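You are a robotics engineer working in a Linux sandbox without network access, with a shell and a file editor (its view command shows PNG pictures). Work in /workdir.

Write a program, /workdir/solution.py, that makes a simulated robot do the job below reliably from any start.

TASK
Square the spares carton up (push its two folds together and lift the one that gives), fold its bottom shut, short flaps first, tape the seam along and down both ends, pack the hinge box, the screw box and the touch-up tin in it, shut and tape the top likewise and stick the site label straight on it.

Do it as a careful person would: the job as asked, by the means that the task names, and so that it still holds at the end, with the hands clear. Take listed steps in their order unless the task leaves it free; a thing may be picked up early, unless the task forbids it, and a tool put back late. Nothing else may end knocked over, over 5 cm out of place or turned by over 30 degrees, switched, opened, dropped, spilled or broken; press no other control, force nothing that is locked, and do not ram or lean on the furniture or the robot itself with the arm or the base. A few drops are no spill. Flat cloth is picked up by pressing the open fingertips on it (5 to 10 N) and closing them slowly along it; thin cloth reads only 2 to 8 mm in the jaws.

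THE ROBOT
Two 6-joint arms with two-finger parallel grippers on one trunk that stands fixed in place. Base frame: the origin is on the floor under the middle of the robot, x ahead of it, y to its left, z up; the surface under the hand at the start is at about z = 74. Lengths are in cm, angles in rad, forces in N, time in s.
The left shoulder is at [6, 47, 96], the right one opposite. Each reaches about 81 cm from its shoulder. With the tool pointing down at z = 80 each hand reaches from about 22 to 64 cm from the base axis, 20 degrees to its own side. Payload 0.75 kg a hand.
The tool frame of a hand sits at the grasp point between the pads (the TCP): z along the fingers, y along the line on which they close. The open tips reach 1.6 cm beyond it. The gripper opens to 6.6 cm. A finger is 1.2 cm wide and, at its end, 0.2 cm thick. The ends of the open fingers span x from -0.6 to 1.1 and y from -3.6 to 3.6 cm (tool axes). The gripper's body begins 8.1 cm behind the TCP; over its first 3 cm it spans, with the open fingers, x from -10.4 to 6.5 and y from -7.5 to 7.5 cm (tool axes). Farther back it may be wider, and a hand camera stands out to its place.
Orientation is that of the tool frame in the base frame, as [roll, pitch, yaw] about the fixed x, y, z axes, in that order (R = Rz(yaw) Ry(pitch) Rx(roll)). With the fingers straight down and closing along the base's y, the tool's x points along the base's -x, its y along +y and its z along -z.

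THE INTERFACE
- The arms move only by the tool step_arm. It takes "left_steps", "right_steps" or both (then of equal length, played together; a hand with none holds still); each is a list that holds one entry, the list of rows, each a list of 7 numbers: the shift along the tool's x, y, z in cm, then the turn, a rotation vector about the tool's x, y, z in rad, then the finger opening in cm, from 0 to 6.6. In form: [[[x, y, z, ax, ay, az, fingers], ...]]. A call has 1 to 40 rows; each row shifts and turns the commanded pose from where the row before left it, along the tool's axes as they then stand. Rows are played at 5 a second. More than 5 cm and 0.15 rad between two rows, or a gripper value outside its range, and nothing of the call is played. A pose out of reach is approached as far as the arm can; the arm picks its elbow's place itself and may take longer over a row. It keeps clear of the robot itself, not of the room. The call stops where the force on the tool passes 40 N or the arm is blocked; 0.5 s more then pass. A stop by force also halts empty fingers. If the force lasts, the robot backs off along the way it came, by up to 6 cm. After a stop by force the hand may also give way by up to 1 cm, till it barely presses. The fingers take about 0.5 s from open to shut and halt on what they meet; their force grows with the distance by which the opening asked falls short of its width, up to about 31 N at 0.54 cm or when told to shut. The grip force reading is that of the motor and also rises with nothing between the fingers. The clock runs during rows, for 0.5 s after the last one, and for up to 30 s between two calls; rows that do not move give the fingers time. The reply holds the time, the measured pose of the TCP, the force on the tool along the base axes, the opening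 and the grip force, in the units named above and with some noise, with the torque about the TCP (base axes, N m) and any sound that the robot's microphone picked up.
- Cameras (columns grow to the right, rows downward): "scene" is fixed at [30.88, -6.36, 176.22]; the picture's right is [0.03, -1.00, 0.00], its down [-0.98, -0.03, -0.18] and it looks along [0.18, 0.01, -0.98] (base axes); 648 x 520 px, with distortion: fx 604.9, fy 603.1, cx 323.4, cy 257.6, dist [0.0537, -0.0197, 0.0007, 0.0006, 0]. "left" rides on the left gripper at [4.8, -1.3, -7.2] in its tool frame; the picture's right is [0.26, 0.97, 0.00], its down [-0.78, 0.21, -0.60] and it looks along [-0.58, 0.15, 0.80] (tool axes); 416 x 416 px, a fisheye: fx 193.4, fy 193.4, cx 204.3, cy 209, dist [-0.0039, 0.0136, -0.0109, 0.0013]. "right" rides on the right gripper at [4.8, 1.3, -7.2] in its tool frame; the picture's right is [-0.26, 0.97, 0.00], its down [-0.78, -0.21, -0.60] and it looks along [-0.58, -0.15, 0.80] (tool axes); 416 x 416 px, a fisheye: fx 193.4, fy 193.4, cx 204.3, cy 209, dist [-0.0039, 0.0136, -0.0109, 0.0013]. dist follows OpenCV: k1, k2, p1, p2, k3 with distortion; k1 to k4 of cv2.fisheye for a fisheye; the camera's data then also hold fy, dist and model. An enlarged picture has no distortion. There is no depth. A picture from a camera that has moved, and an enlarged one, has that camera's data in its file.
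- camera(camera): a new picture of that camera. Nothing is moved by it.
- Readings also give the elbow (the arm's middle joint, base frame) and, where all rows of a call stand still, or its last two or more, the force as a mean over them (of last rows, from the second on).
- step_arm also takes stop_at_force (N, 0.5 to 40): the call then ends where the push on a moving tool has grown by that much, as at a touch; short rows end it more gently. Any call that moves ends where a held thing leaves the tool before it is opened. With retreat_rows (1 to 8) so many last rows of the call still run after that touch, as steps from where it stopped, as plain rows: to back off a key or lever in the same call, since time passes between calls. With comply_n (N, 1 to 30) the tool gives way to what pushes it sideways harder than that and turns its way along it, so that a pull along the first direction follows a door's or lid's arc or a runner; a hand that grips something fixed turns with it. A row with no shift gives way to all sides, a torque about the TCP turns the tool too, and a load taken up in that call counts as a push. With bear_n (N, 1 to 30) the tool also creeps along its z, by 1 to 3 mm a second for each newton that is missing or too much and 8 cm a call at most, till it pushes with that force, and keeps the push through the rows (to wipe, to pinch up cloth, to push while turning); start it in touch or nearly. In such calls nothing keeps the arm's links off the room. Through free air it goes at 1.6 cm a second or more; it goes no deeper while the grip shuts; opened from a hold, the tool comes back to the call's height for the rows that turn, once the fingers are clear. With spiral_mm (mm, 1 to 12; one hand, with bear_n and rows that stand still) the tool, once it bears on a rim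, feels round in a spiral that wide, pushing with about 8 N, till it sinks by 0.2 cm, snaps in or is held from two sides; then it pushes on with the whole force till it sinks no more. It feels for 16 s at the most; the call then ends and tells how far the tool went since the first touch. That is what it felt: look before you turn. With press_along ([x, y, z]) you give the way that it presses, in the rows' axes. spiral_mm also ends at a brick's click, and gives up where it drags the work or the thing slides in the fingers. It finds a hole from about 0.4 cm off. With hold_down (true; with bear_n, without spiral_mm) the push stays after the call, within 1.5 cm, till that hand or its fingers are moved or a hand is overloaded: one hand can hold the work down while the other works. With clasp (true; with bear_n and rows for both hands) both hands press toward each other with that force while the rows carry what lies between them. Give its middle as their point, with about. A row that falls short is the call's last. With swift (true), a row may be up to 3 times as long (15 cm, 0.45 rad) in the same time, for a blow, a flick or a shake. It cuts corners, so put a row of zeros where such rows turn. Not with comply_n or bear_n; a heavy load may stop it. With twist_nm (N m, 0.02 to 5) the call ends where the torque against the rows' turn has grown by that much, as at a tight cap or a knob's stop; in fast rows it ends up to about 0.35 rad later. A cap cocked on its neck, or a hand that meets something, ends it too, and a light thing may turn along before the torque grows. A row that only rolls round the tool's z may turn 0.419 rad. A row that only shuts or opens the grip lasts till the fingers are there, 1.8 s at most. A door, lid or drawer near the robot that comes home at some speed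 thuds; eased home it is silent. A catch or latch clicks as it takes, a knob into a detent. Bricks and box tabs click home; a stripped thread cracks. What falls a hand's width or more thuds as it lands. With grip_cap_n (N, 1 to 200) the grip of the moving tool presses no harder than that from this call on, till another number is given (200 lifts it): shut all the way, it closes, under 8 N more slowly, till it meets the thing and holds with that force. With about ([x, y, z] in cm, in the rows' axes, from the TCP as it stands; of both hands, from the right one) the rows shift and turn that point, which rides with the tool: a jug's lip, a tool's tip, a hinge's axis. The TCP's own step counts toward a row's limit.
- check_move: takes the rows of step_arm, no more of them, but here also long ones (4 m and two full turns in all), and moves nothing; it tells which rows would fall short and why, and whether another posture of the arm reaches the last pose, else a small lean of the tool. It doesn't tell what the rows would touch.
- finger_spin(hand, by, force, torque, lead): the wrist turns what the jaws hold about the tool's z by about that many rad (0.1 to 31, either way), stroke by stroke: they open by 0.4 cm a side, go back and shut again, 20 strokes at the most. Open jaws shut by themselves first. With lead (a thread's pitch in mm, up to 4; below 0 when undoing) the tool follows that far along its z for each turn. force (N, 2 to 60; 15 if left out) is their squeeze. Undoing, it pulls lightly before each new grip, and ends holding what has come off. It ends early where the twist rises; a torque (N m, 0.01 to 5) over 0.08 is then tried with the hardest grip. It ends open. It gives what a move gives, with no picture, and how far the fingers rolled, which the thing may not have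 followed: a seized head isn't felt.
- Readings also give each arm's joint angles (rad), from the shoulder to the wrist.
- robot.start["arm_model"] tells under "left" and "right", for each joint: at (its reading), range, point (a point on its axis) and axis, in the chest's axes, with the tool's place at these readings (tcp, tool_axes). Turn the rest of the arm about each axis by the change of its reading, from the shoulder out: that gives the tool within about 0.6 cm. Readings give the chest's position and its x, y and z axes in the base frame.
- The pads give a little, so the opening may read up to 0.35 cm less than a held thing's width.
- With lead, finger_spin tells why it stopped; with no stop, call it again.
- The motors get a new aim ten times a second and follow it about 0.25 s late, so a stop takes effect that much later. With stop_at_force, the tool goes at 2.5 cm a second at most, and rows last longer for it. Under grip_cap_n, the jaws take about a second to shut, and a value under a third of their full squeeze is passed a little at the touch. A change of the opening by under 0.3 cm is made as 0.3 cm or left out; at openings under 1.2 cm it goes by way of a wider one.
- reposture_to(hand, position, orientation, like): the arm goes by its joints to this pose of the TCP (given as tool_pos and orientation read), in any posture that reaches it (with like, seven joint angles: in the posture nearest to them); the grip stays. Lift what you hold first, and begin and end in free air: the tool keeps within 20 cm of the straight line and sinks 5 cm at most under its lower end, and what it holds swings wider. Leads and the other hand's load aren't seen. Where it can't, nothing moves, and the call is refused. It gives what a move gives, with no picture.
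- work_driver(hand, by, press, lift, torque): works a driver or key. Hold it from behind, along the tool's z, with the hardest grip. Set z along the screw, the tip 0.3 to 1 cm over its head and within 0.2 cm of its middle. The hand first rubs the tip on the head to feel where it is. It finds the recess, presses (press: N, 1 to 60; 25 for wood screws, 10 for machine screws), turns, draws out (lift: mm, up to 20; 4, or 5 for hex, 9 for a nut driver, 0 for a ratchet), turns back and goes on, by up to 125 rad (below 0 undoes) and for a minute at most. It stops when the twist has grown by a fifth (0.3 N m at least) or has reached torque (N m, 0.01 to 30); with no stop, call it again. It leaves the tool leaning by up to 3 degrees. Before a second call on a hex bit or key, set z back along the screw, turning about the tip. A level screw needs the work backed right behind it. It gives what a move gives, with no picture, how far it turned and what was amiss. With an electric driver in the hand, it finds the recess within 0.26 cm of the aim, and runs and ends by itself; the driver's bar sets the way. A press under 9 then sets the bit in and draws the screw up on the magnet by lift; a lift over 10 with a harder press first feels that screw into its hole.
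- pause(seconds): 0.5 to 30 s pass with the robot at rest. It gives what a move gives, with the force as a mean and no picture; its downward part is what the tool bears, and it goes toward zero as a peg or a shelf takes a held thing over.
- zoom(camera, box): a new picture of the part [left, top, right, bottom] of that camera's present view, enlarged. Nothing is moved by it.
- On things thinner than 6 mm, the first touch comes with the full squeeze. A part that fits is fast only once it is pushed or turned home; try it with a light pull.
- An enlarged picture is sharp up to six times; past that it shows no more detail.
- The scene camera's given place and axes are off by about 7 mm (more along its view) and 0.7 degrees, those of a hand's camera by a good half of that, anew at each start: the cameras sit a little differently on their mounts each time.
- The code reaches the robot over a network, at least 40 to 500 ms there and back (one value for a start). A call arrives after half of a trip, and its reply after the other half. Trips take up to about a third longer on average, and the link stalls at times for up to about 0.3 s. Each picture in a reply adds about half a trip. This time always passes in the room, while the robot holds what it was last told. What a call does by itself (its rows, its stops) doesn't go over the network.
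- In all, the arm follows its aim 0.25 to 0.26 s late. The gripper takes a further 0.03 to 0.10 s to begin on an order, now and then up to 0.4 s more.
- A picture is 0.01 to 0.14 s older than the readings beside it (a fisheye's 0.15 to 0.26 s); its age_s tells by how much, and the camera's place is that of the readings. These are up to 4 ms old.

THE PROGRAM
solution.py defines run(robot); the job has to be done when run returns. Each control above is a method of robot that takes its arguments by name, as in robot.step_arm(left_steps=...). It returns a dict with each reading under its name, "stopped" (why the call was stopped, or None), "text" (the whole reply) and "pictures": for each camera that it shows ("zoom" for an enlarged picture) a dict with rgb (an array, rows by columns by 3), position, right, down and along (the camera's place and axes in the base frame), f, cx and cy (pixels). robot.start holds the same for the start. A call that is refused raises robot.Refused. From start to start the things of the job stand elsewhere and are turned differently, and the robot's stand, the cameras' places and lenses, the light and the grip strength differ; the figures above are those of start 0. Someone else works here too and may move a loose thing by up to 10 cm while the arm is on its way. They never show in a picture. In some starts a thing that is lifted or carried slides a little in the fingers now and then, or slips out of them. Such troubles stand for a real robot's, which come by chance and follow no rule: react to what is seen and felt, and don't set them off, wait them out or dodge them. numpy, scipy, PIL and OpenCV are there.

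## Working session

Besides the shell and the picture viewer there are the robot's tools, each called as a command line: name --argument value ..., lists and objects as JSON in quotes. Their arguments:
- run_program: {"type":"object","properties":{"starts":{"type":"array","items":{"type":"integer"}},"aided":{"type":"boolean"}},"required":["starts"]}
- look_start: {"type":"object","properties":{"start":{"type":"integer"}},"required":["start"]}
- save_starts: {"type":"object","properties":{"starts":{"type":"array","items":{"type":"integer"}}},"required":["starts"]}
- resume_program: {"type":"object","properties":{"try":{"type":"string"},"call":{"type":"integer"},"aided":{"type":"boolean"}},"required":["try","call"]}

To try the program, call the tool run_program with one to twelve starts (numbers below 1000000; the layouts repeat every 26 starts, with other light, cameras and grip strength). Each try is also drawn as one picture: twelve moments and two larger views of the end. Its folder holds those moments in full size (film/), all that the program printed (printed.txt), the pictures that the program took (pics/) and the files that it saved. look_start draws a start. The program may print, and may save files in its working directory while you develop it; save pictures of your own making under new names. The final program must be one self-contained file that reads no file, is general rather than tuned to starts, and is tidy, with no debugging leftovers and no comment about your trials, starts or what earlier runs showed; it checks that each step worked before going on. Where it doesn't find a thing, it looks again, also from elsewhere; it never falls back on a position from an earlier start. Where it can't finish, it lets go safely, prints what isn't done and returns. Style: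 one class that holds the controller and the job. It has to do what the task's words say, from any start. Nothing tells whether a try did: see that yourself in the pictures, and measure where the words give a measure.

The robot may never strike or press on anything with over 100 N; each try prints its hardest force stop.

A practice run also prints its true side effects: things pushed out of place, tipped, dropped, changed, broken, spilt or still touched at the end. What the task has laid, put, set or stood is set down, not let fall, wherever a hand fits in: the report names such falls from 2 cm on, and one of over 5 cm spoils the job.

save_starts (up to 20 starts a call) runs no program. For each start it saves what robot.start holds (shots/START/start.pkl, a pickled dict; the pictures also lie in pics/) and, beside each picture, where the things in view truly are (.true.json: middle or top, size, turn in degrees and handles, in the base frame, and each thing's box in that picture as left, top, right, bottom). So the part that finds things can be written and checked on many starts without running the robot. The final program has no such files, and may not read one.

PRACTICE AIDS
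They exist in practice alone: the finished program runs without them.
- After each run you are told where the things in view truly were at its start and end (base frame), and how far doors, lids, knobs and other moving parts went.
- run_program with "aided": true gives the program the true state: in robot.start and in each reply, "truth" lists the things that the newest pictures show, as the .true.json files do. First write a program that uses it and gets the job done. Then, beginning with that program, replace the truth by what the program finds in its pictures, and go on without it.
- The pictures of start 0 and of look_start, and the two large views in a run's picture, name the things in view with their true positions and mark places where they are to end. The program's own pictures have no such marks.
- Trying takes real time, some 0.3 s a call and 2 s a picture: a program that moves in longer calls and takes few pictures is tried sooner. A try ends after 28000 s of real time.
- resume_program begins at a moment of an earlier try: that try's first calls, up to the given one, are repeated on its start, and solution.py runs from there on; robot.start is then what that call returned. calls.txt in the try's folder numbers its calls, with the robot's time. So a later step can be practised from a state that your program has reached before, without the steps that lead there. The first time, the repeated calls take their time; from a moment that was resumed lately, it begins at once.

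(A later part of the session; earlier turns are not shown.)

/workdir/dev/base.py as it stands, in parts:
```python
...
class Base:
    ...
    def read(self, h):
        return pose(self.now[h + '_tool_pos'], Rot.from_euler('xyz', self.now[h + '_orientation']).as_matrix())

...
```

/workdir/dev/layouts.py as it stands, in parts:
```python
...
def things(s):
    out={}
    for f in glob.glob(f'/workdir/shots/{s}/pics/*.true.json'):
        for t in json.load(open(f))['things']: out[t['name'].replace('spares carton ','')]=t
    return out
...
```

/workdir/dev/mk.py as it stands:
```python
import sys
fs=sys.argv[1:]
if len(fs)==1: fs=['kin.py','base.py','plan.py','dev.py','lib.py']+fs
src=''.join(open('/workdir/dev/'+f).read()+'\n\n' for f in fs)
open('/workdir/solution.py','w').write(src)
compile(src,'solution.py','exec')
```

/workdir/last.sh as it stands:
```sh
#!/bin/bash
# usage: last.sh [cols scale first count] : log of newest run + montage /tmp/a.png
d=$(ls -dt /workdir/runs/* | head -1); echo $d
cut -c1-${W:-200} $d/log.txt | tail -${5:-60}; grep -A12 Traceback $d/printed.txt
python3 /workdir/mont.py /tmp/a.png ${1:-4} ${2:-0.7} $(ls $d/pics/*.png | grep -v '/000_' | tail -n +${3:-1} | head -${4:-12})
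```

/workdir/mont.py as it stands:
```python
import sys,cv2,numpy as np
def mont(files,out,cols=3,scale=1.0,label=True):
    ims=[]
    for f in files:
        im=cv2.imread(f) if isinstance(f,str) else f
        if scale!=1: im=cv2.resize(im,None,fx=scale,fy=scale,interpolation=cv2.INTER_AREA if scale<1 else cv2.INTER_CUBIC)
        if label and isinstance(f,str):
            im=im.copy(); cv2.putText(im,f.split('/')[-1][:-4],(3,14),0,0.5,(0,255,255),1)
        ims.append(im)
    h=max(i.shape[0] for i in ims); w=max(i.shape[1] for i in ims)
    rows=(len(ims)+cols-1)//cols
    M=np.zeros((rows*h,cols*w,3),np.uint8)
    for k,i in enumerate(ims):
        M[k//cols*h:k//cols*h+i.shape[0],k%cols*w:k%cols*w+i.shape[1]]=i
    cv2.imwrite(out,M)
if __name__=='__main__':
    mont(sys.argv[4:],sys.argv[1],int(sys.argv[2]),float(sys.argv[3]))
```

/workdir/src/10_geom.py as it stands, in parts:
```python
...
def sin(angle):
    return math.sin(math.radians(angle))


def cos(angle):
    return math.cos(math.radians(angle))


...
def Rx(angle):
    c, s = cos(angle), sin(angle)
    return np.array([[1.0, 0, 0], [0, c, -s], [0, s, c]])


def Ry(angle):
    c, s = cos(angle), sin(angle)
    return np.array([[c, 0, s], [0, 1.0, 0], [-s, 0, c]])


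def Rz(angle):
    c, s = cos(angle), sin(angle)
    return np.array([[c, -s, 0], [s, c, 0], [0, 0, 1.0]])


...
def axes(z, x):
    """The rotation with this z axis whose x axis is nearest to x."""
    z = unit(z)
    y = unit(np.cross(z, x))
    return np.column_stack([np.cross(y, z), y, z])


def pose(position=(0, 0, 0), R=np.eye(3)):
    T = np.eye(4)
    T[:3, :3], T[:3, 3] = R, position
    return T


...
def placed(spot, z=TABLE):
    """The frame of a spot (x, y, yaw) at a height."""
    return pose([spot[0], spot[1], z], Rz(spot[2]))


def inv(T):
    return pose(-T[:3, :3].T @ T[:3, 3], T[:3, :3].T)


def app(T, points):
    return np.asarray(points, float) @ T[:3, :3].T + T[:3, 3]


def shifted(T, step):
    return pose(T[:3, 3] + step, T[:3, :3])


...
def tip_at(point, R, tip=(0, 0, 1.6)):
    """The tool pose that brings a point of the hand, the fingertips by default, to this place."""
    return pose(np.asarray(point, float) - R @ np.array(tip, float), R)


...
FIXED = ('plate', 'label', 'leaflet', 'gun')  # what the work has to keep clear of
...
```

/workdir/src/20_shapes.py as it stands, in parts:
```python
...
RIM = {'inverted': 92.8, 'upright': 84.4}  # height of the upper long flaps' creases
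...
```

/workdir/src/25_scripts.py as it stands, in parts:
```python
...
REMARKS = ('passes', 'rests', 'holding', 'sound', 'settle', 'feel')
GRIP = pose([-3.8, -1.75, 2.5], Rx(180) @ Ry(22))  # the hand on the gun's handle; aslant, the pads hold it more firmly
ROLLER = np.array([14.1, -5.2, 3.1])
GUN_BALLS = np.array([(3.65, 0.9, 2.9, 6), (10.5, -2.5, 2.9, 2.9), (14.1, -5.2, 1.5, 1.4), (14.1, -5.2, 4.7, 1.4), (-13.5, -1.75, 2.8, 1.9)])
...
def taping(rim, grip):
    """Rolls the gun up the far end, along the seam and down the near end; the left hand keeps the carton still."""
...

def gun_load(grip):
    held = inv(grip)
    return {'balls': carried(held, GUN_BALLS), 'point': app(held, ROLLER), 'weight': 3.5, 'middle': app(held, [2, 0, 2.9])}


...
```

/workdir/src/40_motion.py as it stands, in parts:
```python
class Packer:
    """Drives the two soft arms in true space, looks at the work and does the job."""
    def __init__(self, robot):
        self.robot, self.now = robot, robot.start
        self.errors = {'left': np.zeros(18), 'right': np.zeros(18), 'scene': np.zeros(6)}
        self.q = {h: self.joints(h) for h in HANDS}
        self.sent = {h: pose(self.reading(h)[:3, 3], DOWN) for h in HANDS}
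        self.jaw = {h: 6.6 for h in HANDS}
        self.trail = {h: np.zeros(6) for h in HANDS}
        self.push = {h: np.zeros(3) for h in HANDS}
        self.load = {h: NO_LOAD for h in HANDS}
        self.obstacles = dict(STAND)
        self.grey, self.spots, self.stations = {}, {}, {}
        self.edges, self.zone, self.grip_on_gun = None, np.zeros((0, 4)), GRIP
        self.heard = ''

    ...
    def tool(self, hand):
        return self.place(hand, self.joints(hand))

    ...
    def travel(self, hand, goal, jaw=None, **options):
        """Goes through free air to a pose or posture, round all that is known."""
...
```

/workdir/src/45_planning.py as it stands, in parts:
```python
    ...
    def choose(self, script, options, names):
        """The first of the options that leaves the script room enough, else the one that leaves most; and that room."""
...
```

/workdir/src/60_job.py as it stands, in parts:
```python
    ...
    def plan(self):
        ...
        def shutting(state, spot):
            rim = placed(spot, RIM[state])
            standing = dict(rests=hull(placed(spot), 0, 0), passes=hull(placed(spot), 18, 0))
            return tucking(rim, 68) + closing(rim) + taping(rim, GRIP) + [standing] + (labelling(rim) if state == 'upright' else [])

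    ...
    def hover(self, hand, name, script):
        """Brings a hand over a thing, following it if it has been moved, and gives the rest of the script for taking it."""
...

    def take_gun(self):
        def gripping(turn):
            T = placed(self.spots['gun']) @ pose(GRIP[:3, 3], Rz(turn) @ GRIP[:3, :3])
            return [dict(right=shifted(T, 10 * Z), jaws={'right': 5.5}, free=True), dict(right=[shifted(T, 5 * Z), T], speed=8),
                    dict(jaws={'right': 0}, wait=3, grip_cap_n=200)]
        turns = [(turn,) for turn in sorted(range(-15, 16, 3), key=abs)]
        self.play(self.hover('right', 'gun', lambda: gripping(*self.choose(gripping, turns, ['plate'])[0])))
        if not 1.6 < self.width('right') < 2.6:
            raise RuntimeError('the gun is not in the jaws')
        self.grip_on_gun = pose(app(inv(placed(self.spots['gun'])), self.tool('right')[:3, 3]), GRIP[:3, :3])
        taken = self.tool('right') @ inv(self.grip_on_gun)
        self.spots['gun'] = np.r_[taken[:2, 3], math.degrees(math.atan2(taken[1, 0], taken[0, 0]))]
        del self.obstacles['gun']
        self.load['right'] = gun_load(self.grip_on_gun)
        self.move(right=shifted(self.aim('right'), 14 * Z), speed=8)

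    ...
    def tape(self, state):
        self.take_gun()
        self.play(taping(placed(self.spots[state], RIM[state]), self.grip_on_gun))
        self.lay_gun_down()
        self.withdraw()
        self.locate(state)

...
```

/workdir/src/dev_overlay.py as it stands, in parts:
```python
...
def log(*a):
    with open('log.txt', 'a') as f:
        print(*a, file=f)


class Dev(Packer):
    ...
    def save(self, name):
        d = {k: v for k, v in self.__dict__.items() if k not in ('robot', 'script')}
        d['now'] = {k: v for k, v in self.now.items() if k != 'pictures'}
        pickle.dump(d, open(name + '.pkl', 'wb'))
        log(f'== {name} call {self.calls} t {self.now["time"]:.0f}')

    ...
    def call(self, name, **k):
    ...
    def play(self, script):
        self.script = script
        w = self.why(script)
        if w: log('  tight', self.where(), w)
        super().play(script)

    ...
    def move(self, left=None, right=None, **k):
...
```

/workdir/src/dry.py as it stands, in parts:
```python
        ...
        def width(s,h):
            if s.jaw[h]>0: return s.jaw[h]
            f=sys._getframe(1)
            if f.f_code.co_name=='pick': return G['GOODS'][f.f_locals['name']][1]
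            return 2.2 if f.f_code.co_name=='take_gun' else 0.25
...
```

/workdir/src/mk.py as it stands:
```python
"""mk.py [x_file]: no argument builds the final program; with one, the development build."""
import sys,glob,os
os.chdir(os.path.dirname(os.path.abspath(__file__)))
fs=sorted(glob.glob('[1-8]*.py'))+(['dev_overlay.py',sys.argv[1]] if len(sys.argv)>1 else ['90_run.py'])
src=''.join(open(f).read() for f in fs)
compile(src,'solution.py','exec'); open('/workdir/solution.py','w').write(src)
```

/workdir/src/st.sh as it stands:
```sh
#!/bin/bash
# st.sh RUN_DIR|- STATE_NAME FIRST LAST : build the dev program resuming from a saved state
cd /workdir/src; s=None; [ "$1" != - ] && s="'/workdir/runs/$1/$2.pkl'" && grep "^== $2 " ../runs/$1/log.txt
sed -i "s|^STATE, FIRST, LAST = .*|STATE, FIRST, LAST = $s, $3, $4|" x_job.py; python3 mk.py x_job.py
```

```bash
cd /workdir/src && python3 - <<'E'
s=open('25_scripts.py').read()
s=s.replace("GRIP = pose([-3.8, -1.75, 2.5], Rx(180) @ Ry(22))  # the hand on the gun's handle; aslant, the pads hold it more firmly\n","")
s=s.replace('''def gun_load(grip):''','''def gun_grip(pitch=16, turn=0):
    """The hand on the gun's handle, in the gun's frame; aslant, the pads hold it more firmly."""
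    return pose([min(0, pitch) / 18 - 3.8, -1.75, 2.5], Rz(turn) @ Rx(180) @ Ry(pitch))


def gripping(T):
    return [dict(right=shifted(T, 10 * Z), jaws={'right': 5.5}, free=True), dict(right=[shifted(T, 5 * Z), T], speed=8),
            dict(jaws={'right': 0}, wait=3, grip_cap_n=200)]


def gun_load(grip):''')
open('25_scripts.py','w').write(s)
s=open('60_job.py').read()
s=s.replace("taping(rim, GRIP)","taping(rim, gun_grip())")
a=s.index("    def take_gun"); b=s.index("        if not 1.6 <")
s=s[:a]+'''    def take_gun(self, rim):
        def script():
            def reaching(turn):
                return gripping(placed(self.spots['gun']) @ gun_grip(pitch, turn))
            return reaching(*self.choose(reaching, [(turn,) for turn in sorted(range(-15, 16, 3), key=abs)], ['plate'])[0])
        (pitch,), _ = self.choose(lambda pitch: taping(rim, gun_grip(pitch)), [(p,) for p in (20, 16, 25, -18, 12, 0)], FIXED[:3])
        self.play(self.hover('right', 'gun', script))
'''+s[b:]
s=s.replace("self.tool('right')[:3, 3]), GRIP[:3, :3])","self.tool('right')[:3, 3]), gun_grip(pitch)[:3, :3])")
s=s.replace('''        self.take_gun()
        self.play(taping(placed(self.spots[state], RIM[state]), self.grip_on_gun))''','''        rim = placed(self.spots[state], RIM[state])
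        self.take_gun(rim)
        self.play(taping(rim, self.grip_on_gun))''')
open('60_job.py','w').write(s)
s=open('40_motion.py').read()
s=s.replace("np.zeros((0, 4)), GRIP","np.zeros((0, 4)), None")
open('40_motion.py','w').write(s)
E
./st.sh 068_start26 fold_longs_inverted 8 19
```

```text
== fold_longs_inverted call 189 t 430
```

resume_program --try "068_start26" --call 189 --aided true

```text
start 26: the program ran to its end; ended at 459 s after 10 calls; force stops 0; side effects: site carton back bottom is still touched; site carton front bottom is still touched; site tape gun is still touched; picture: runs/073_start26/film.png
truly, at the start (base frame, cm): spares carton middle [50.0, -11.5, 74.2], turned -90.0 degrees; hinge box middle [45.9, 22.0, 75.8], turned -91.0 degrees; spares carton inside top [45.5, -11.5, 82.8], turned -90.0 degrees; screw box middle [46.3, 9.3, 75.9], turned -115.0 degrees; touch-up tin middle [33.6, 8.6, 76.0], turned -113.0 degrees; site label middle [60.5, 13.0, 81.5], turned -90.0 degrees; spares carton back bottom flap middle [40.6, -28.5, 75.2], turned to 0.0 degrees (shut 90.0, open 0.0); spares carton back wall middle [50.0, -28.5, 75.2], turned to 178.0 degrees (shut 90.0, open 0.0); spares carton front bottom flap middle [40.6, -11.5, 74.2], turned to 0.0 degrees (shut 90.0, open 0.0); spares carton left bottom flap middle [41.0, -8.0, 74.9], turned to 0.0 degrees (shut 90.0, open 0.0); spares carton left wall middle [50.0, -8.0, 74.9], turned to 2.0 degrees (shut 90.0, open 0.0); spares carton back top flap middle [59.4, -28.5, 75.2], turned to 0.0 degrees (shut 90.0, open 0.0); spares carton front top flap middle [59.4, -11.5, 74.2], turned to 0.0 degrees (shut 90.0, open 0.0); spares carton left top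 flap middle [59.0, -8.0, 74.9], turned to 0.0 degrees (shut 90.0, open 0.0); label feeder middle [63.1, 13.0, 77.7], turned -90.0 degrees; red tape gun middle [50.9, -53.3, 76.9], turned 5.0 degrees
truly, at the end (base frame, cm): spares carton middle [39.3, -21.3, 87.6], turned -23.0 degrees; hinge box middle [46.6, 26.4, 75.8], turned 0.0 degrees; spares carton inside top [42.7, -13.3, 92.1], turned -23.0 degrees; screw box middle [60.2, 26.4, 75.9], turned -90.0 degrees; touch-up tin middle [36.7, 36.4, 76.0], turned -113.0 degrees; site label middle [60.5, 13.0, 81.5], turned -90.0 degrees; spares carton left bottom flap middle [35.7, -10.4, 92.3], turned to 90.0 degrees (shut 90.0, open 0.0); red tape gun middle [62.4, -18.7, 101.0], turned 78.0 degrees; spares carton back bottom flap middle [45.0, -9.5, 92.7], turned to 90.3 degrees (shut 90.0, open 0.0); spares carton front bottom flap middle [41.0, -17.3, 92.7], turned to 90.3 degrees (shut 90.0, open 0.0); spares carton left wall middle [31.8, -8.6, 87.6], turned to 87.9 degrees (shut 90.0, open 0.0); spares carton back wall middle [46.7, -5.6, 87.6], turned to 92.1 degrees (shut 90.0, open 0.0); spares carton right bottom flap middle [50.3, -16.4, 92.3], turned to 90.0 degrees (shut 90.0, open 0.0); spares carton left top flap middle [31.8, -8.6, 78.6], turned to 0.1 degrees (shut 90.0, open 0.0); spares carton right wall middle [54.2, -18.3, 87.6], turned to 87.9 degrees (shut 90.0, open 0.0); spares carton back top flap middle [46.8, -5.5, 78.3], turned to -1.5 degrees (shut 90.0, open 0.0)
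truly, parts that move: spares carton back bottom flap turns from 90 (shut) to 0 (open) degrees: 0 at the start, 0 to 90.3 on the way, 90.3 at the end; spares carton back wall turns from 90 (shut) to 0 (open) degrees: 178 at the start, 92.1 to 178 on the way, 92.1 at the end; spares carton front bottom flap turns from 90 (shut) to 0 (open) degrees: 0 at the start, 0 to 90.3 on the way, 90.3 at the end; spares carton left bottom flap turns from 90 (shut) to 0 (open) degrees: 0 at the start, 0 to 90 on the way, 90 at the end; spares carton left wall turns from 90 (shut) to 0 (open) degrees: 2 at the start, 2 to 87.9 on the way, 87.9 at the end; spares carton back top flap turns from 90 (shut) to 0 (open) degrees: 0 at the start, -1.6 to 0 on the way, -1.5 at the end; spares carton front top flap turns from 90 (shut) to 0 (open) degrees: 0 at the start, 0 to 4.5 on the way, 4.4 at the end; spares carton left top flap turns from 90 (shut) to 0 (open) degrees: 0 at the start, 0 to 0.1 on the way, 0.1 at the end
```

```bash
cd /workdir && W=170 ./last.sh 3 0.6 1 6 130 | tail -n +6
```

```text
[193] take_gun:1595 R p[ 47.6 -54.9  76.5] e[-0.2  0.  -0. ] F[ 1. -0.  5.] w2.18
[194] take_gun:1603 R p[ 47.7 -54.9  90.4] e[-0.2 -0.  -0.1] F[-0. -1. -8.] w2.18
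[195] tape:1618 R p[ 42.2 -38.5 124. ] e[-0.   0.2 -0.2] F[ 5.  2. -1.] w2.18
[197] tape:1618 R p[ 63.6 -21.  102.6] e[-0.2  0.1 -1.3] F[-10.  -1.  -4.] w2.18
[198] tape:1618 R p[ 61.  -19.3 105.5] e[-0.5  0.9 -0.4] F[ 7.  0. -9.] w2.21
FAILED RuntimeError('the tape did not rip') [('stage_', 1771), ('tape', 1618), ('play', 1706), ('play', 1196)]
       T bbf=90 fbf=90 lbf=90 rbf=90 btf=-2 ftf=4 ltf=0 bw=92 lw=88 rw=88 | spares [39.3, -21.3, 87.6] y-23.0 t90 | inside [42.7, -13.3, 92.1] y-23.0 tNone
```

```bash
cd /workdir/src && cat >> dev_overlay.py <<'E'

    def gun_truth(self):
        g = self.things['red tape gun']; G = inv(self.tool('right') @ inv(self.grip_on_gun))
        a, h = app(G, np.add(g['centre'], [.45, .45, 0])), app(G, np.add(g['handles'][0], [.45, .45, 0]))
        log(f"  gun in hand (age {self.calls - g['call']}): centre {(a - [0, 0, 2.9]).round(1)} handle {(h - [-9.3, -1.7, 2.9]).round(1)} pivot {math.degrees(math.atan2((h - a)[2], (a - h)[0])):.1f}")
E
cat > x_tape.py <<'E'
def run(robot):
    b = Dev(robot, '/workdir/runs/068_start26/fold_longs_inverted.pkl')
    rim = placed(b.spots['inverted'], RIM['inverted'])
    b.take_gun(rim); log(b.grip_on_gun.round(2))
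    def look(): b.call('camera', camera='right'); b.gun_truth()
    look(); s = taping(rim, b.grip_on_gun)
    b.travel('right', np.array([0.35, -0.6, 2.1, 0, .3, 0])); look()
    b.play(s[:1]); look(); b.save('behind')
    b.move(right=s[1]['right'][0], speed=4); look()
    for f in (3, 5, 7):
        b.move(push={'right': f * rim[:3, 0]}); look()
E
python3 mk.py x_tape.py
```

```text
(no output)
```

resume_program --try "068_start26" --call 189 --aided true

```text
start 26: the program ran to its end; ended at 461 s after 18 calls; force stops 0; side effects: site carton back bottom is still touched; site carton front bottom is still touched; site tape gun is still touched; picture: runs/074_start26/film.png
truly, at the start (base frame, cm): spares carton middle [50.0, -11.5, 74.2], turned -90.0 degrees; hinge box middle [45.9, 22.0, 75.8], turned -91.0 degrees; spares carton inside top [45.5, -11.5, 82.8], turned -90.0 degrees; screw box middle [46.3, 9.3, 75.9], turned -115.0 degrees; touch-up tin middle [33.6, 8.6, 76.0], turned -113.0 degrees; site label middle [60.5, 13.0, 81.5], turned -90.0 degrees; spares carton back bottom flap middle [40.6, -28.5, 75.2], turned to 0.0 degrees (shut 90.0, open 0.0); spares carton back wall middle [50.0, -28.5, 75.2], turned to 178.0 degrees (shut 90.0, open 0.0); spares carton front bottom flap middle [40.6, -11.5, 74.2], turned to 0.0 degrees (shut 90.0, open 0.0); spares carton left bottom flap middle [41.0, -8.0, 74.9], turned to 0.0 degrees (shut 90.0, open 0.0); spares carton left wall middle [50.0, -8.0, 74.9], turned to 2.0 degrees (shut 90.0, open 0.0); spares carton back top flap middle [59.4, -28.5, 75.2], turned to 0.0 degrees (shut 90.0, open 0.0); spares carton front top flap middle [59.4, -11.5, 74.2], turned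 to 0.0 degrees (shut 90.0, open 0.0); spares carton left top flap middle [59.0, -8.0, 74.9], turned to 0.0 degrees (shut 90.0, open 0.0); label feeder middle [63.1, 13.0, 77.7], turned -90.0 degrees; red tape gun middle [50.9, -53.3, 76.9], turned 5.0 degrees
truly, at the end (base frame, cm): spares carton middle [39.3, -21.2, 87.6], turned -23.0 degrees; hinge box middle [46.6, 26.4, 75.8], turned 0.0 degrees; spares carton inside top [42.7, -13.3, 92.1], turned -23.0 degrees; screw box middle [60.2, 26.4, 75.9], turned -90.0 degrees; touch-up tin middle [36.7, 36.4, 76.0], turned -113.0 degrees; site label middle [60.5, 13.0, 81.5], turned -90.0 degrees; spares carton left bottom flap middle [35.7, -10.4, 92.3], turned to 90.0 degrees (shut 90.0, open 0.0); red tape gun middle [62.2, -20.9, 99.3], turned 98.0 degrees; spares carton back bottom flap middle [45.0, -9.5, 92.7], turned to 90.3 degrees (shut 90.0, open 0.0); spares carton front bottom flap middle [41.0, -17.3, 92.7], turned to 90.3 degrees (shut 90.0, open 0.0); spares carton left wall middle [31.8, -8.5, 87.6], turned to 87.9 degrees (shut 90.0, open 0.0); spares carton back wall middle [46.7, -5.6, 87.6], turned to 92.1 degrees (shut 90.0, open 0.0); spares carton right bottom flap middle [50.3, -16.4, 92.3], turned to 90.0 degrees (shut 90.0, open 0.0); spares carton left top flap middle [31.8, -8.5, 78.6], turned to 0.1 degrees (shut 90.0, open 0.0); spares carton right wall middle [54.2, -18.2, 87.6], turned to 87.9 degrees (shut 90.0, open 0.0); spares carton back top flap middle [46.8, -5.5, 78.3], turned to -1.3 degrees (shut 90.0, open 0.0)
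truly, parts that move: spares carton back bottom flap turns from 90 (shut) to 0 (open) degrees: 0 at the start, 0 to 90.3 on the way, 90.3 at the end; spares carton back wall turns from 90 (shut) to 0 (open) degrees: 178 at the start, 92.1 to 178 on the way, 92.1 at the end; spares carton front bottom flap turns from 90 (shut) to 0 (open) degrees: 0 at the start, 0 to 90.3 on the way, 90.3 at the end; spares carton left bottom flap turns from 90 (shut) to 0 (open) degrees: 0 at the start, 0 to 90 on the way, 90 at the end; spares carton left wall turns from 90 (shut) to 0 (open) degrees: 2 at the start, 2 to 87.9 on the way, 87.9 at the end; spares carton back top flap turns from 90 (shut) to 0 (open) degrees: 0 at the start, -1.6 to 0 on the way, -1.3 at the end; spares carton front top flap turns from 90 (shut) to 0 (open) degrees: 0 at the start, 0 to 4.5 on the way, 4.2 at the end; spares carton left top flap turns from 90 (shut) to 0 (open) degrees: 0 at the start, 0 to 0.1 on the way, 0.1 at the end
```

```bash
cd /workdir && W=170 ./last.sh 4 0.8 2 4 130 | tail -n +6
```

```text
[194] take_gun:1603 R p[ 47.7 -54.8  90.4] e[-0.1  0.1 -0.1] F[-0. -1. -8.] w2.18
[[ 0.96  0.    0.28 -4.14]
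 [ 0.   -1.   -0.   -1.63]
 [ 0.28  0.   -0.96  2.35]
 [ 0.    0.    0.    1.  ]]
  gun in hand (age 0): centre [ 0.   0.2 -0.8] handle [0.1 0.2 1.1] pivot 11.8
[196]  R p[ 40.9 -34.4 122.1] e[-0.1  0.2 -0.3] F[ 4.  1. -0.] w2.18
  gun in hand (age 0): centre [ 0.3  0.1 -0.7] handle [0.6 0.  1.3] pivot 12.9
[198]  R p[ 63.9 -20.6 104. ] e[-0.   0.5  0.1] F[-10.  -1.  -5.] w2.18
  gun in hand (age 0): centre [ 0.1  0.3 -0.7] handle [0.3 0.2 1.3] pivot 12.6
== behind call 199 t 456
[200]  R p[ 61.8 -20.4 103.8] e[ 0.  -0.3 -0.1] F[12.  2. -7.] w2.18
  gun in hand (age 0): centre [ 0.1  0.4 -0.7] handle [0.4 0.2 1.3] pivot 12.9
[202]  R p[ 61.7 -20.3 103.8] e[-0.  -0.1 -0.2] F[13.  2. -6.] w2.18
  gun in hand (age 0): centre [ 0.2  0.3 -0.7] handle [0.4 0.2 1.3] pivot 12.6
[204]  R p[ 61.6 -20.3 103.8] e[-0.1 -0.1 -0.1] F[12.  0. -7.] w2.18
  gun in hand (age 0): centre [ 0.1  0.3 -0.7] handle [0.4 0.1 1.3] pivot 12.9
[206]  R p[ 61.5 -20.1 103.8] e[-0.3  0.  -0.2] F[10. -0. -7.] w2.2
  gun in hand (age 0): centre [ 0.1  0.3 -0.7] handle [0.4 0.1 1.3] pivot 12.7
```

View /tmp/a.png

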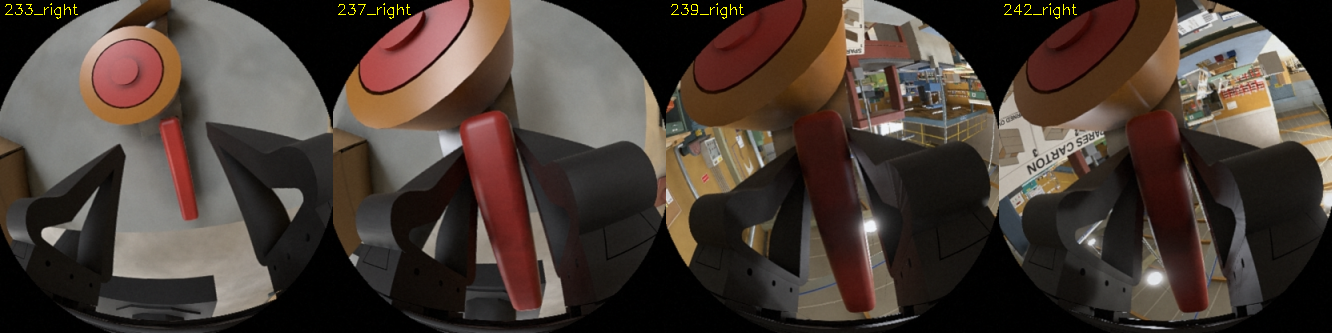

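```bash
cd /workdir/src
cat > x_tape.py <<'E'
def run(robot):
    b = Dev(robot, '/workdir/runs/069_start26/behind.pkl')
    rim = placed(b.spots['inverted'], RIM['inverted']); grip = b.grip_on_gun
    def go(e, z, slope, F, c=0, yaw=0):
        b.heard = ''
        T = rim @ tip_at([e, c, z], Rz(yaw) @ axes(Y, -X * cos(slope) - Z * sin(slope)), ROLLER) @ grip
        Packer.move(b, right=T, push={'right': rim[:3, :3] @ F}, speed=4)
        if F.any(): log(z, slope, F[0], yaw, app(inv(rim) @ b.tool('right') @ inv(grip), ROLLER).round(2), b.width('right'), b.heard)
        return b.heard
    for z, yaw in ((-5, 4), (-3, 9), (-1, -4)):
        go(-14.5, z, 98, 0 * X, 0, yaw)
        for f in (1, 2, 3, 4, 5, 6, 7, 8):
            if go(-13.6, z, 98, f * X, 0, yaw): break
    b.call('camera', camera='right'); b.gun_truth()
E
python3 mk.py x_tape.py
```

```text
(no output)
```

resume_program --try "069_start26" --call 196 --aided true

```text
start 26: the program ran to its end; ended at 476 s after 23 calls; force stops 0; side effects: site carton back bottom is still touched; site carton front bottom is still touched; site tape gun is still touched; picture: runs/075_start26/film.png
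truly, at the start (base frame, cm): spares carton middle [50.0, -11.5, 74.2], turned -90.0 degrees; hinge box middle [45.9, 22.0, 75.8], turned -91.0 degrees; spares carton inside top [45.5, -11.5, 82.8], turned -90.0 degrees; screw box middle [46.3, 9.3, 75.9], turned -115.0 degrees; touch-up tin middle [33.6, 8.6, 76.0], turned -113.0 degrees; site label middle [60.5, 13.0, 81.5], turned -90.0 degrees; spares carton back bottom flap middle [40.6, -28.5, 75.2], turned to 0.0 degrees (shut 90.0, open 0.0); spares carton back wall middle [50.0, -28.5, 75.2], turned to 178.0 degrees (shut 90.0, open 0.0); spares carton front bottom flap middle [40.6, -11.5, 74.2], turned to 0.0 degrees (shut 90.0, open 0.0); spares carton left bottom flap middle [41.0, -8.0, 74.9], turned to 0.0 degrees (shut 90.0, open 0.0); spares carton left wall middle [50.0, -8.0, 74.9], turned to 2.0 degrees (shut 90.0, open 0.0); spares carton back top flap middle [59.4, -28.5, 75.2], turned to 0.0 degrees (shut 90.0, open 0.0); spares carton front top flap middle [59.4, -11.5, 74.2], turned to 0.0 degrees (shut 90.0, open 0.0); spares carton left top flap middle [59.0, -8.0, 74.9], turned to 0.0 degrees (shut 90.0, open 0.0); label feeder middle [63.1, 13.0, 77.7], turned -90.0 degrees; red tape gun middle [50.9, -53.3, 76.9], turned 5.0 degrees
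truly, at the end (base frame, cm): spares carton middle [39.3, -21.2, 87.6], turned -23.0 degrees; hinge box middle [46.6, 26.4, 75.8], turned 0.0 degrees; spares carton inside top [42.7, -13.3, 92.1], turned -23.0 degrees; screw box middle [60.2, 26.4, 75.9], turned -90.0 degrees; site label middle [60.5, 13.0, 81.5], turned -90.0 degrees; spares carton left bottom flap middle [35.7, -10.4, 92.3], turned to 90.0 degrees (shut 90.0, open 0.0); red tape gun middle [61.5, -21.7, 104.6], turned 131.0 degrees; spares carton back bottom flap middle [45.0, -9.5, 92.7], turned to 90.3 degrees (shut 90.0, open 0.0); spares carton front bottom flap middle [41.0, -17.3, 92.7], turned to 90.3 degrees (shut 90.0, open 0.0); spares carton left wall middle [31.8, -8.5, 87.6], turned to 87.9 degrees (shut 90.0, open 0.0); spares carton back wall middle [46.7, -5.5, 87.6], turned to 92.1 degrees (shut 90.0, open 0.0); spares carton right bottom flap middle [50.3, -16.4, 92.3], turned to 90.0 degrees (shut 90.0, open 0.0); spares carton left top flap middle [31.8, -8.5, 78.6], turned to 0.1 degrees (shut 90.0, open 0.0); spares carton back top flap middle [46.8, -5.4, 78.3], turned to -1.2 degrees (shut 90.0, open 0.0); spares carton right wall middle [54.2, -18.2, 87.6], turned to 87.9 degrees (shut 90.0, open 0.0); carton leaflet middle [84.9, -20.0, 87.3], turned -90.0 degrees
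truly, parts that move: spares carton back bottom flap turns from 90 (shut) to 0 (open) degrees: 0 at the start, 0 to 90.3 on the way, 90.3 at the end; spares carton back wall turns from 90 (shut) to 0 (open) degrees: 178 at the start, 92.1 to 178 on the way, 92.1 at the end; spares carton front bottom flap turns from 90 (shut) to 0 (open) degrees: 0 at the start, 0 to 90.3 on the way, 90.3 at the end; spares carton left bottom flap turns from 90 (shut) to 0 (open) degrees: 0 at the start, 0 to 90 on the way, 90 at the end; spares carton left wall turns from 90 (shut) to 0 (open) degrees: 2 at the start, 2 to 87.9 on the way, 87.9 at the end; spares carton back top flap turns from 90 (shut) to 0 (open) degrees: 0 at the start, -1.3 to 0 on the way, -1.2 at the end; spares carton front top flap turns from 90 (shut) to 0 (open) degrees: 0 at the start, 0 to 0 on the way, 0 at the end; spares carton left top flap turns from 90 (shut) to 0 (open) degrees: 0 at the start, 0 to 0.1 on the way, 0.1 at the end
```

```bash
cd /workdir && W=150 ./last.sh 2 1 1 3 100 | grep -v NOTE
```

```text
/workdir/runs/075_start26
-5 98 1.0 4 [-13.81   0.09  -5.16] 2.18 
-5 98 2.0 4 [-13.79   0.13  -5.17] 2.18 
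-5 98 3.0 4 [-13.78   0.14  -5.17] 2.18 
-5 98 4.0 4 [-13.72   0.14  -5.16] 2.18 
-5 98 5.0 4 [-13.66   0.16  -5.15] 2.18 
-5 98 6.0 4 [-13.61   0.16  -5.12] 2.18 
-5 98 7.0 4 [-13.08  -0.08  -4.98] 2.23 
-5 98 8.0 4 [-12.9   -0.15  -4.95] 2.24 
-3 98 1.0 9 [-13.9    0.28  -3.23] 2.18 
-3 98 2.0 9 [-13.9    0.23  -3.22] 2.18 
-3 98 3.0 9 [-13.91   0.25  -3.23] 2.18 
-3 98 4.0 9 [-13.91   0.25  -3.23] 2.18 
-3 98 5.0 9 [-13.87   0.23  -3.21] 2.18 
-3 98 6.0 9 [-13.55   0.11  -3.15] 2.2 heard: rip
-1 98 1.0 -4 [-13.54   0.06  -1.18] 2.18 
-1 98 2.0 -4 [-13.54   0.04  -1.22] 2.18 
-1 98 3.0 -4 [-13.55   0.06  -1.21] 2.18 
-1 98 4.0 -4 [-13.54   0.07  -1.25] 2.18 
-1 98 5.0 -4 [-13.47   0.04  -1.2 ] 2.18 heard: rip
  gun in hand (age 0): centre [ 0.2  0.1 -0.1] handle [ 0.2 -0.1  0.3] pivot 2.6
```

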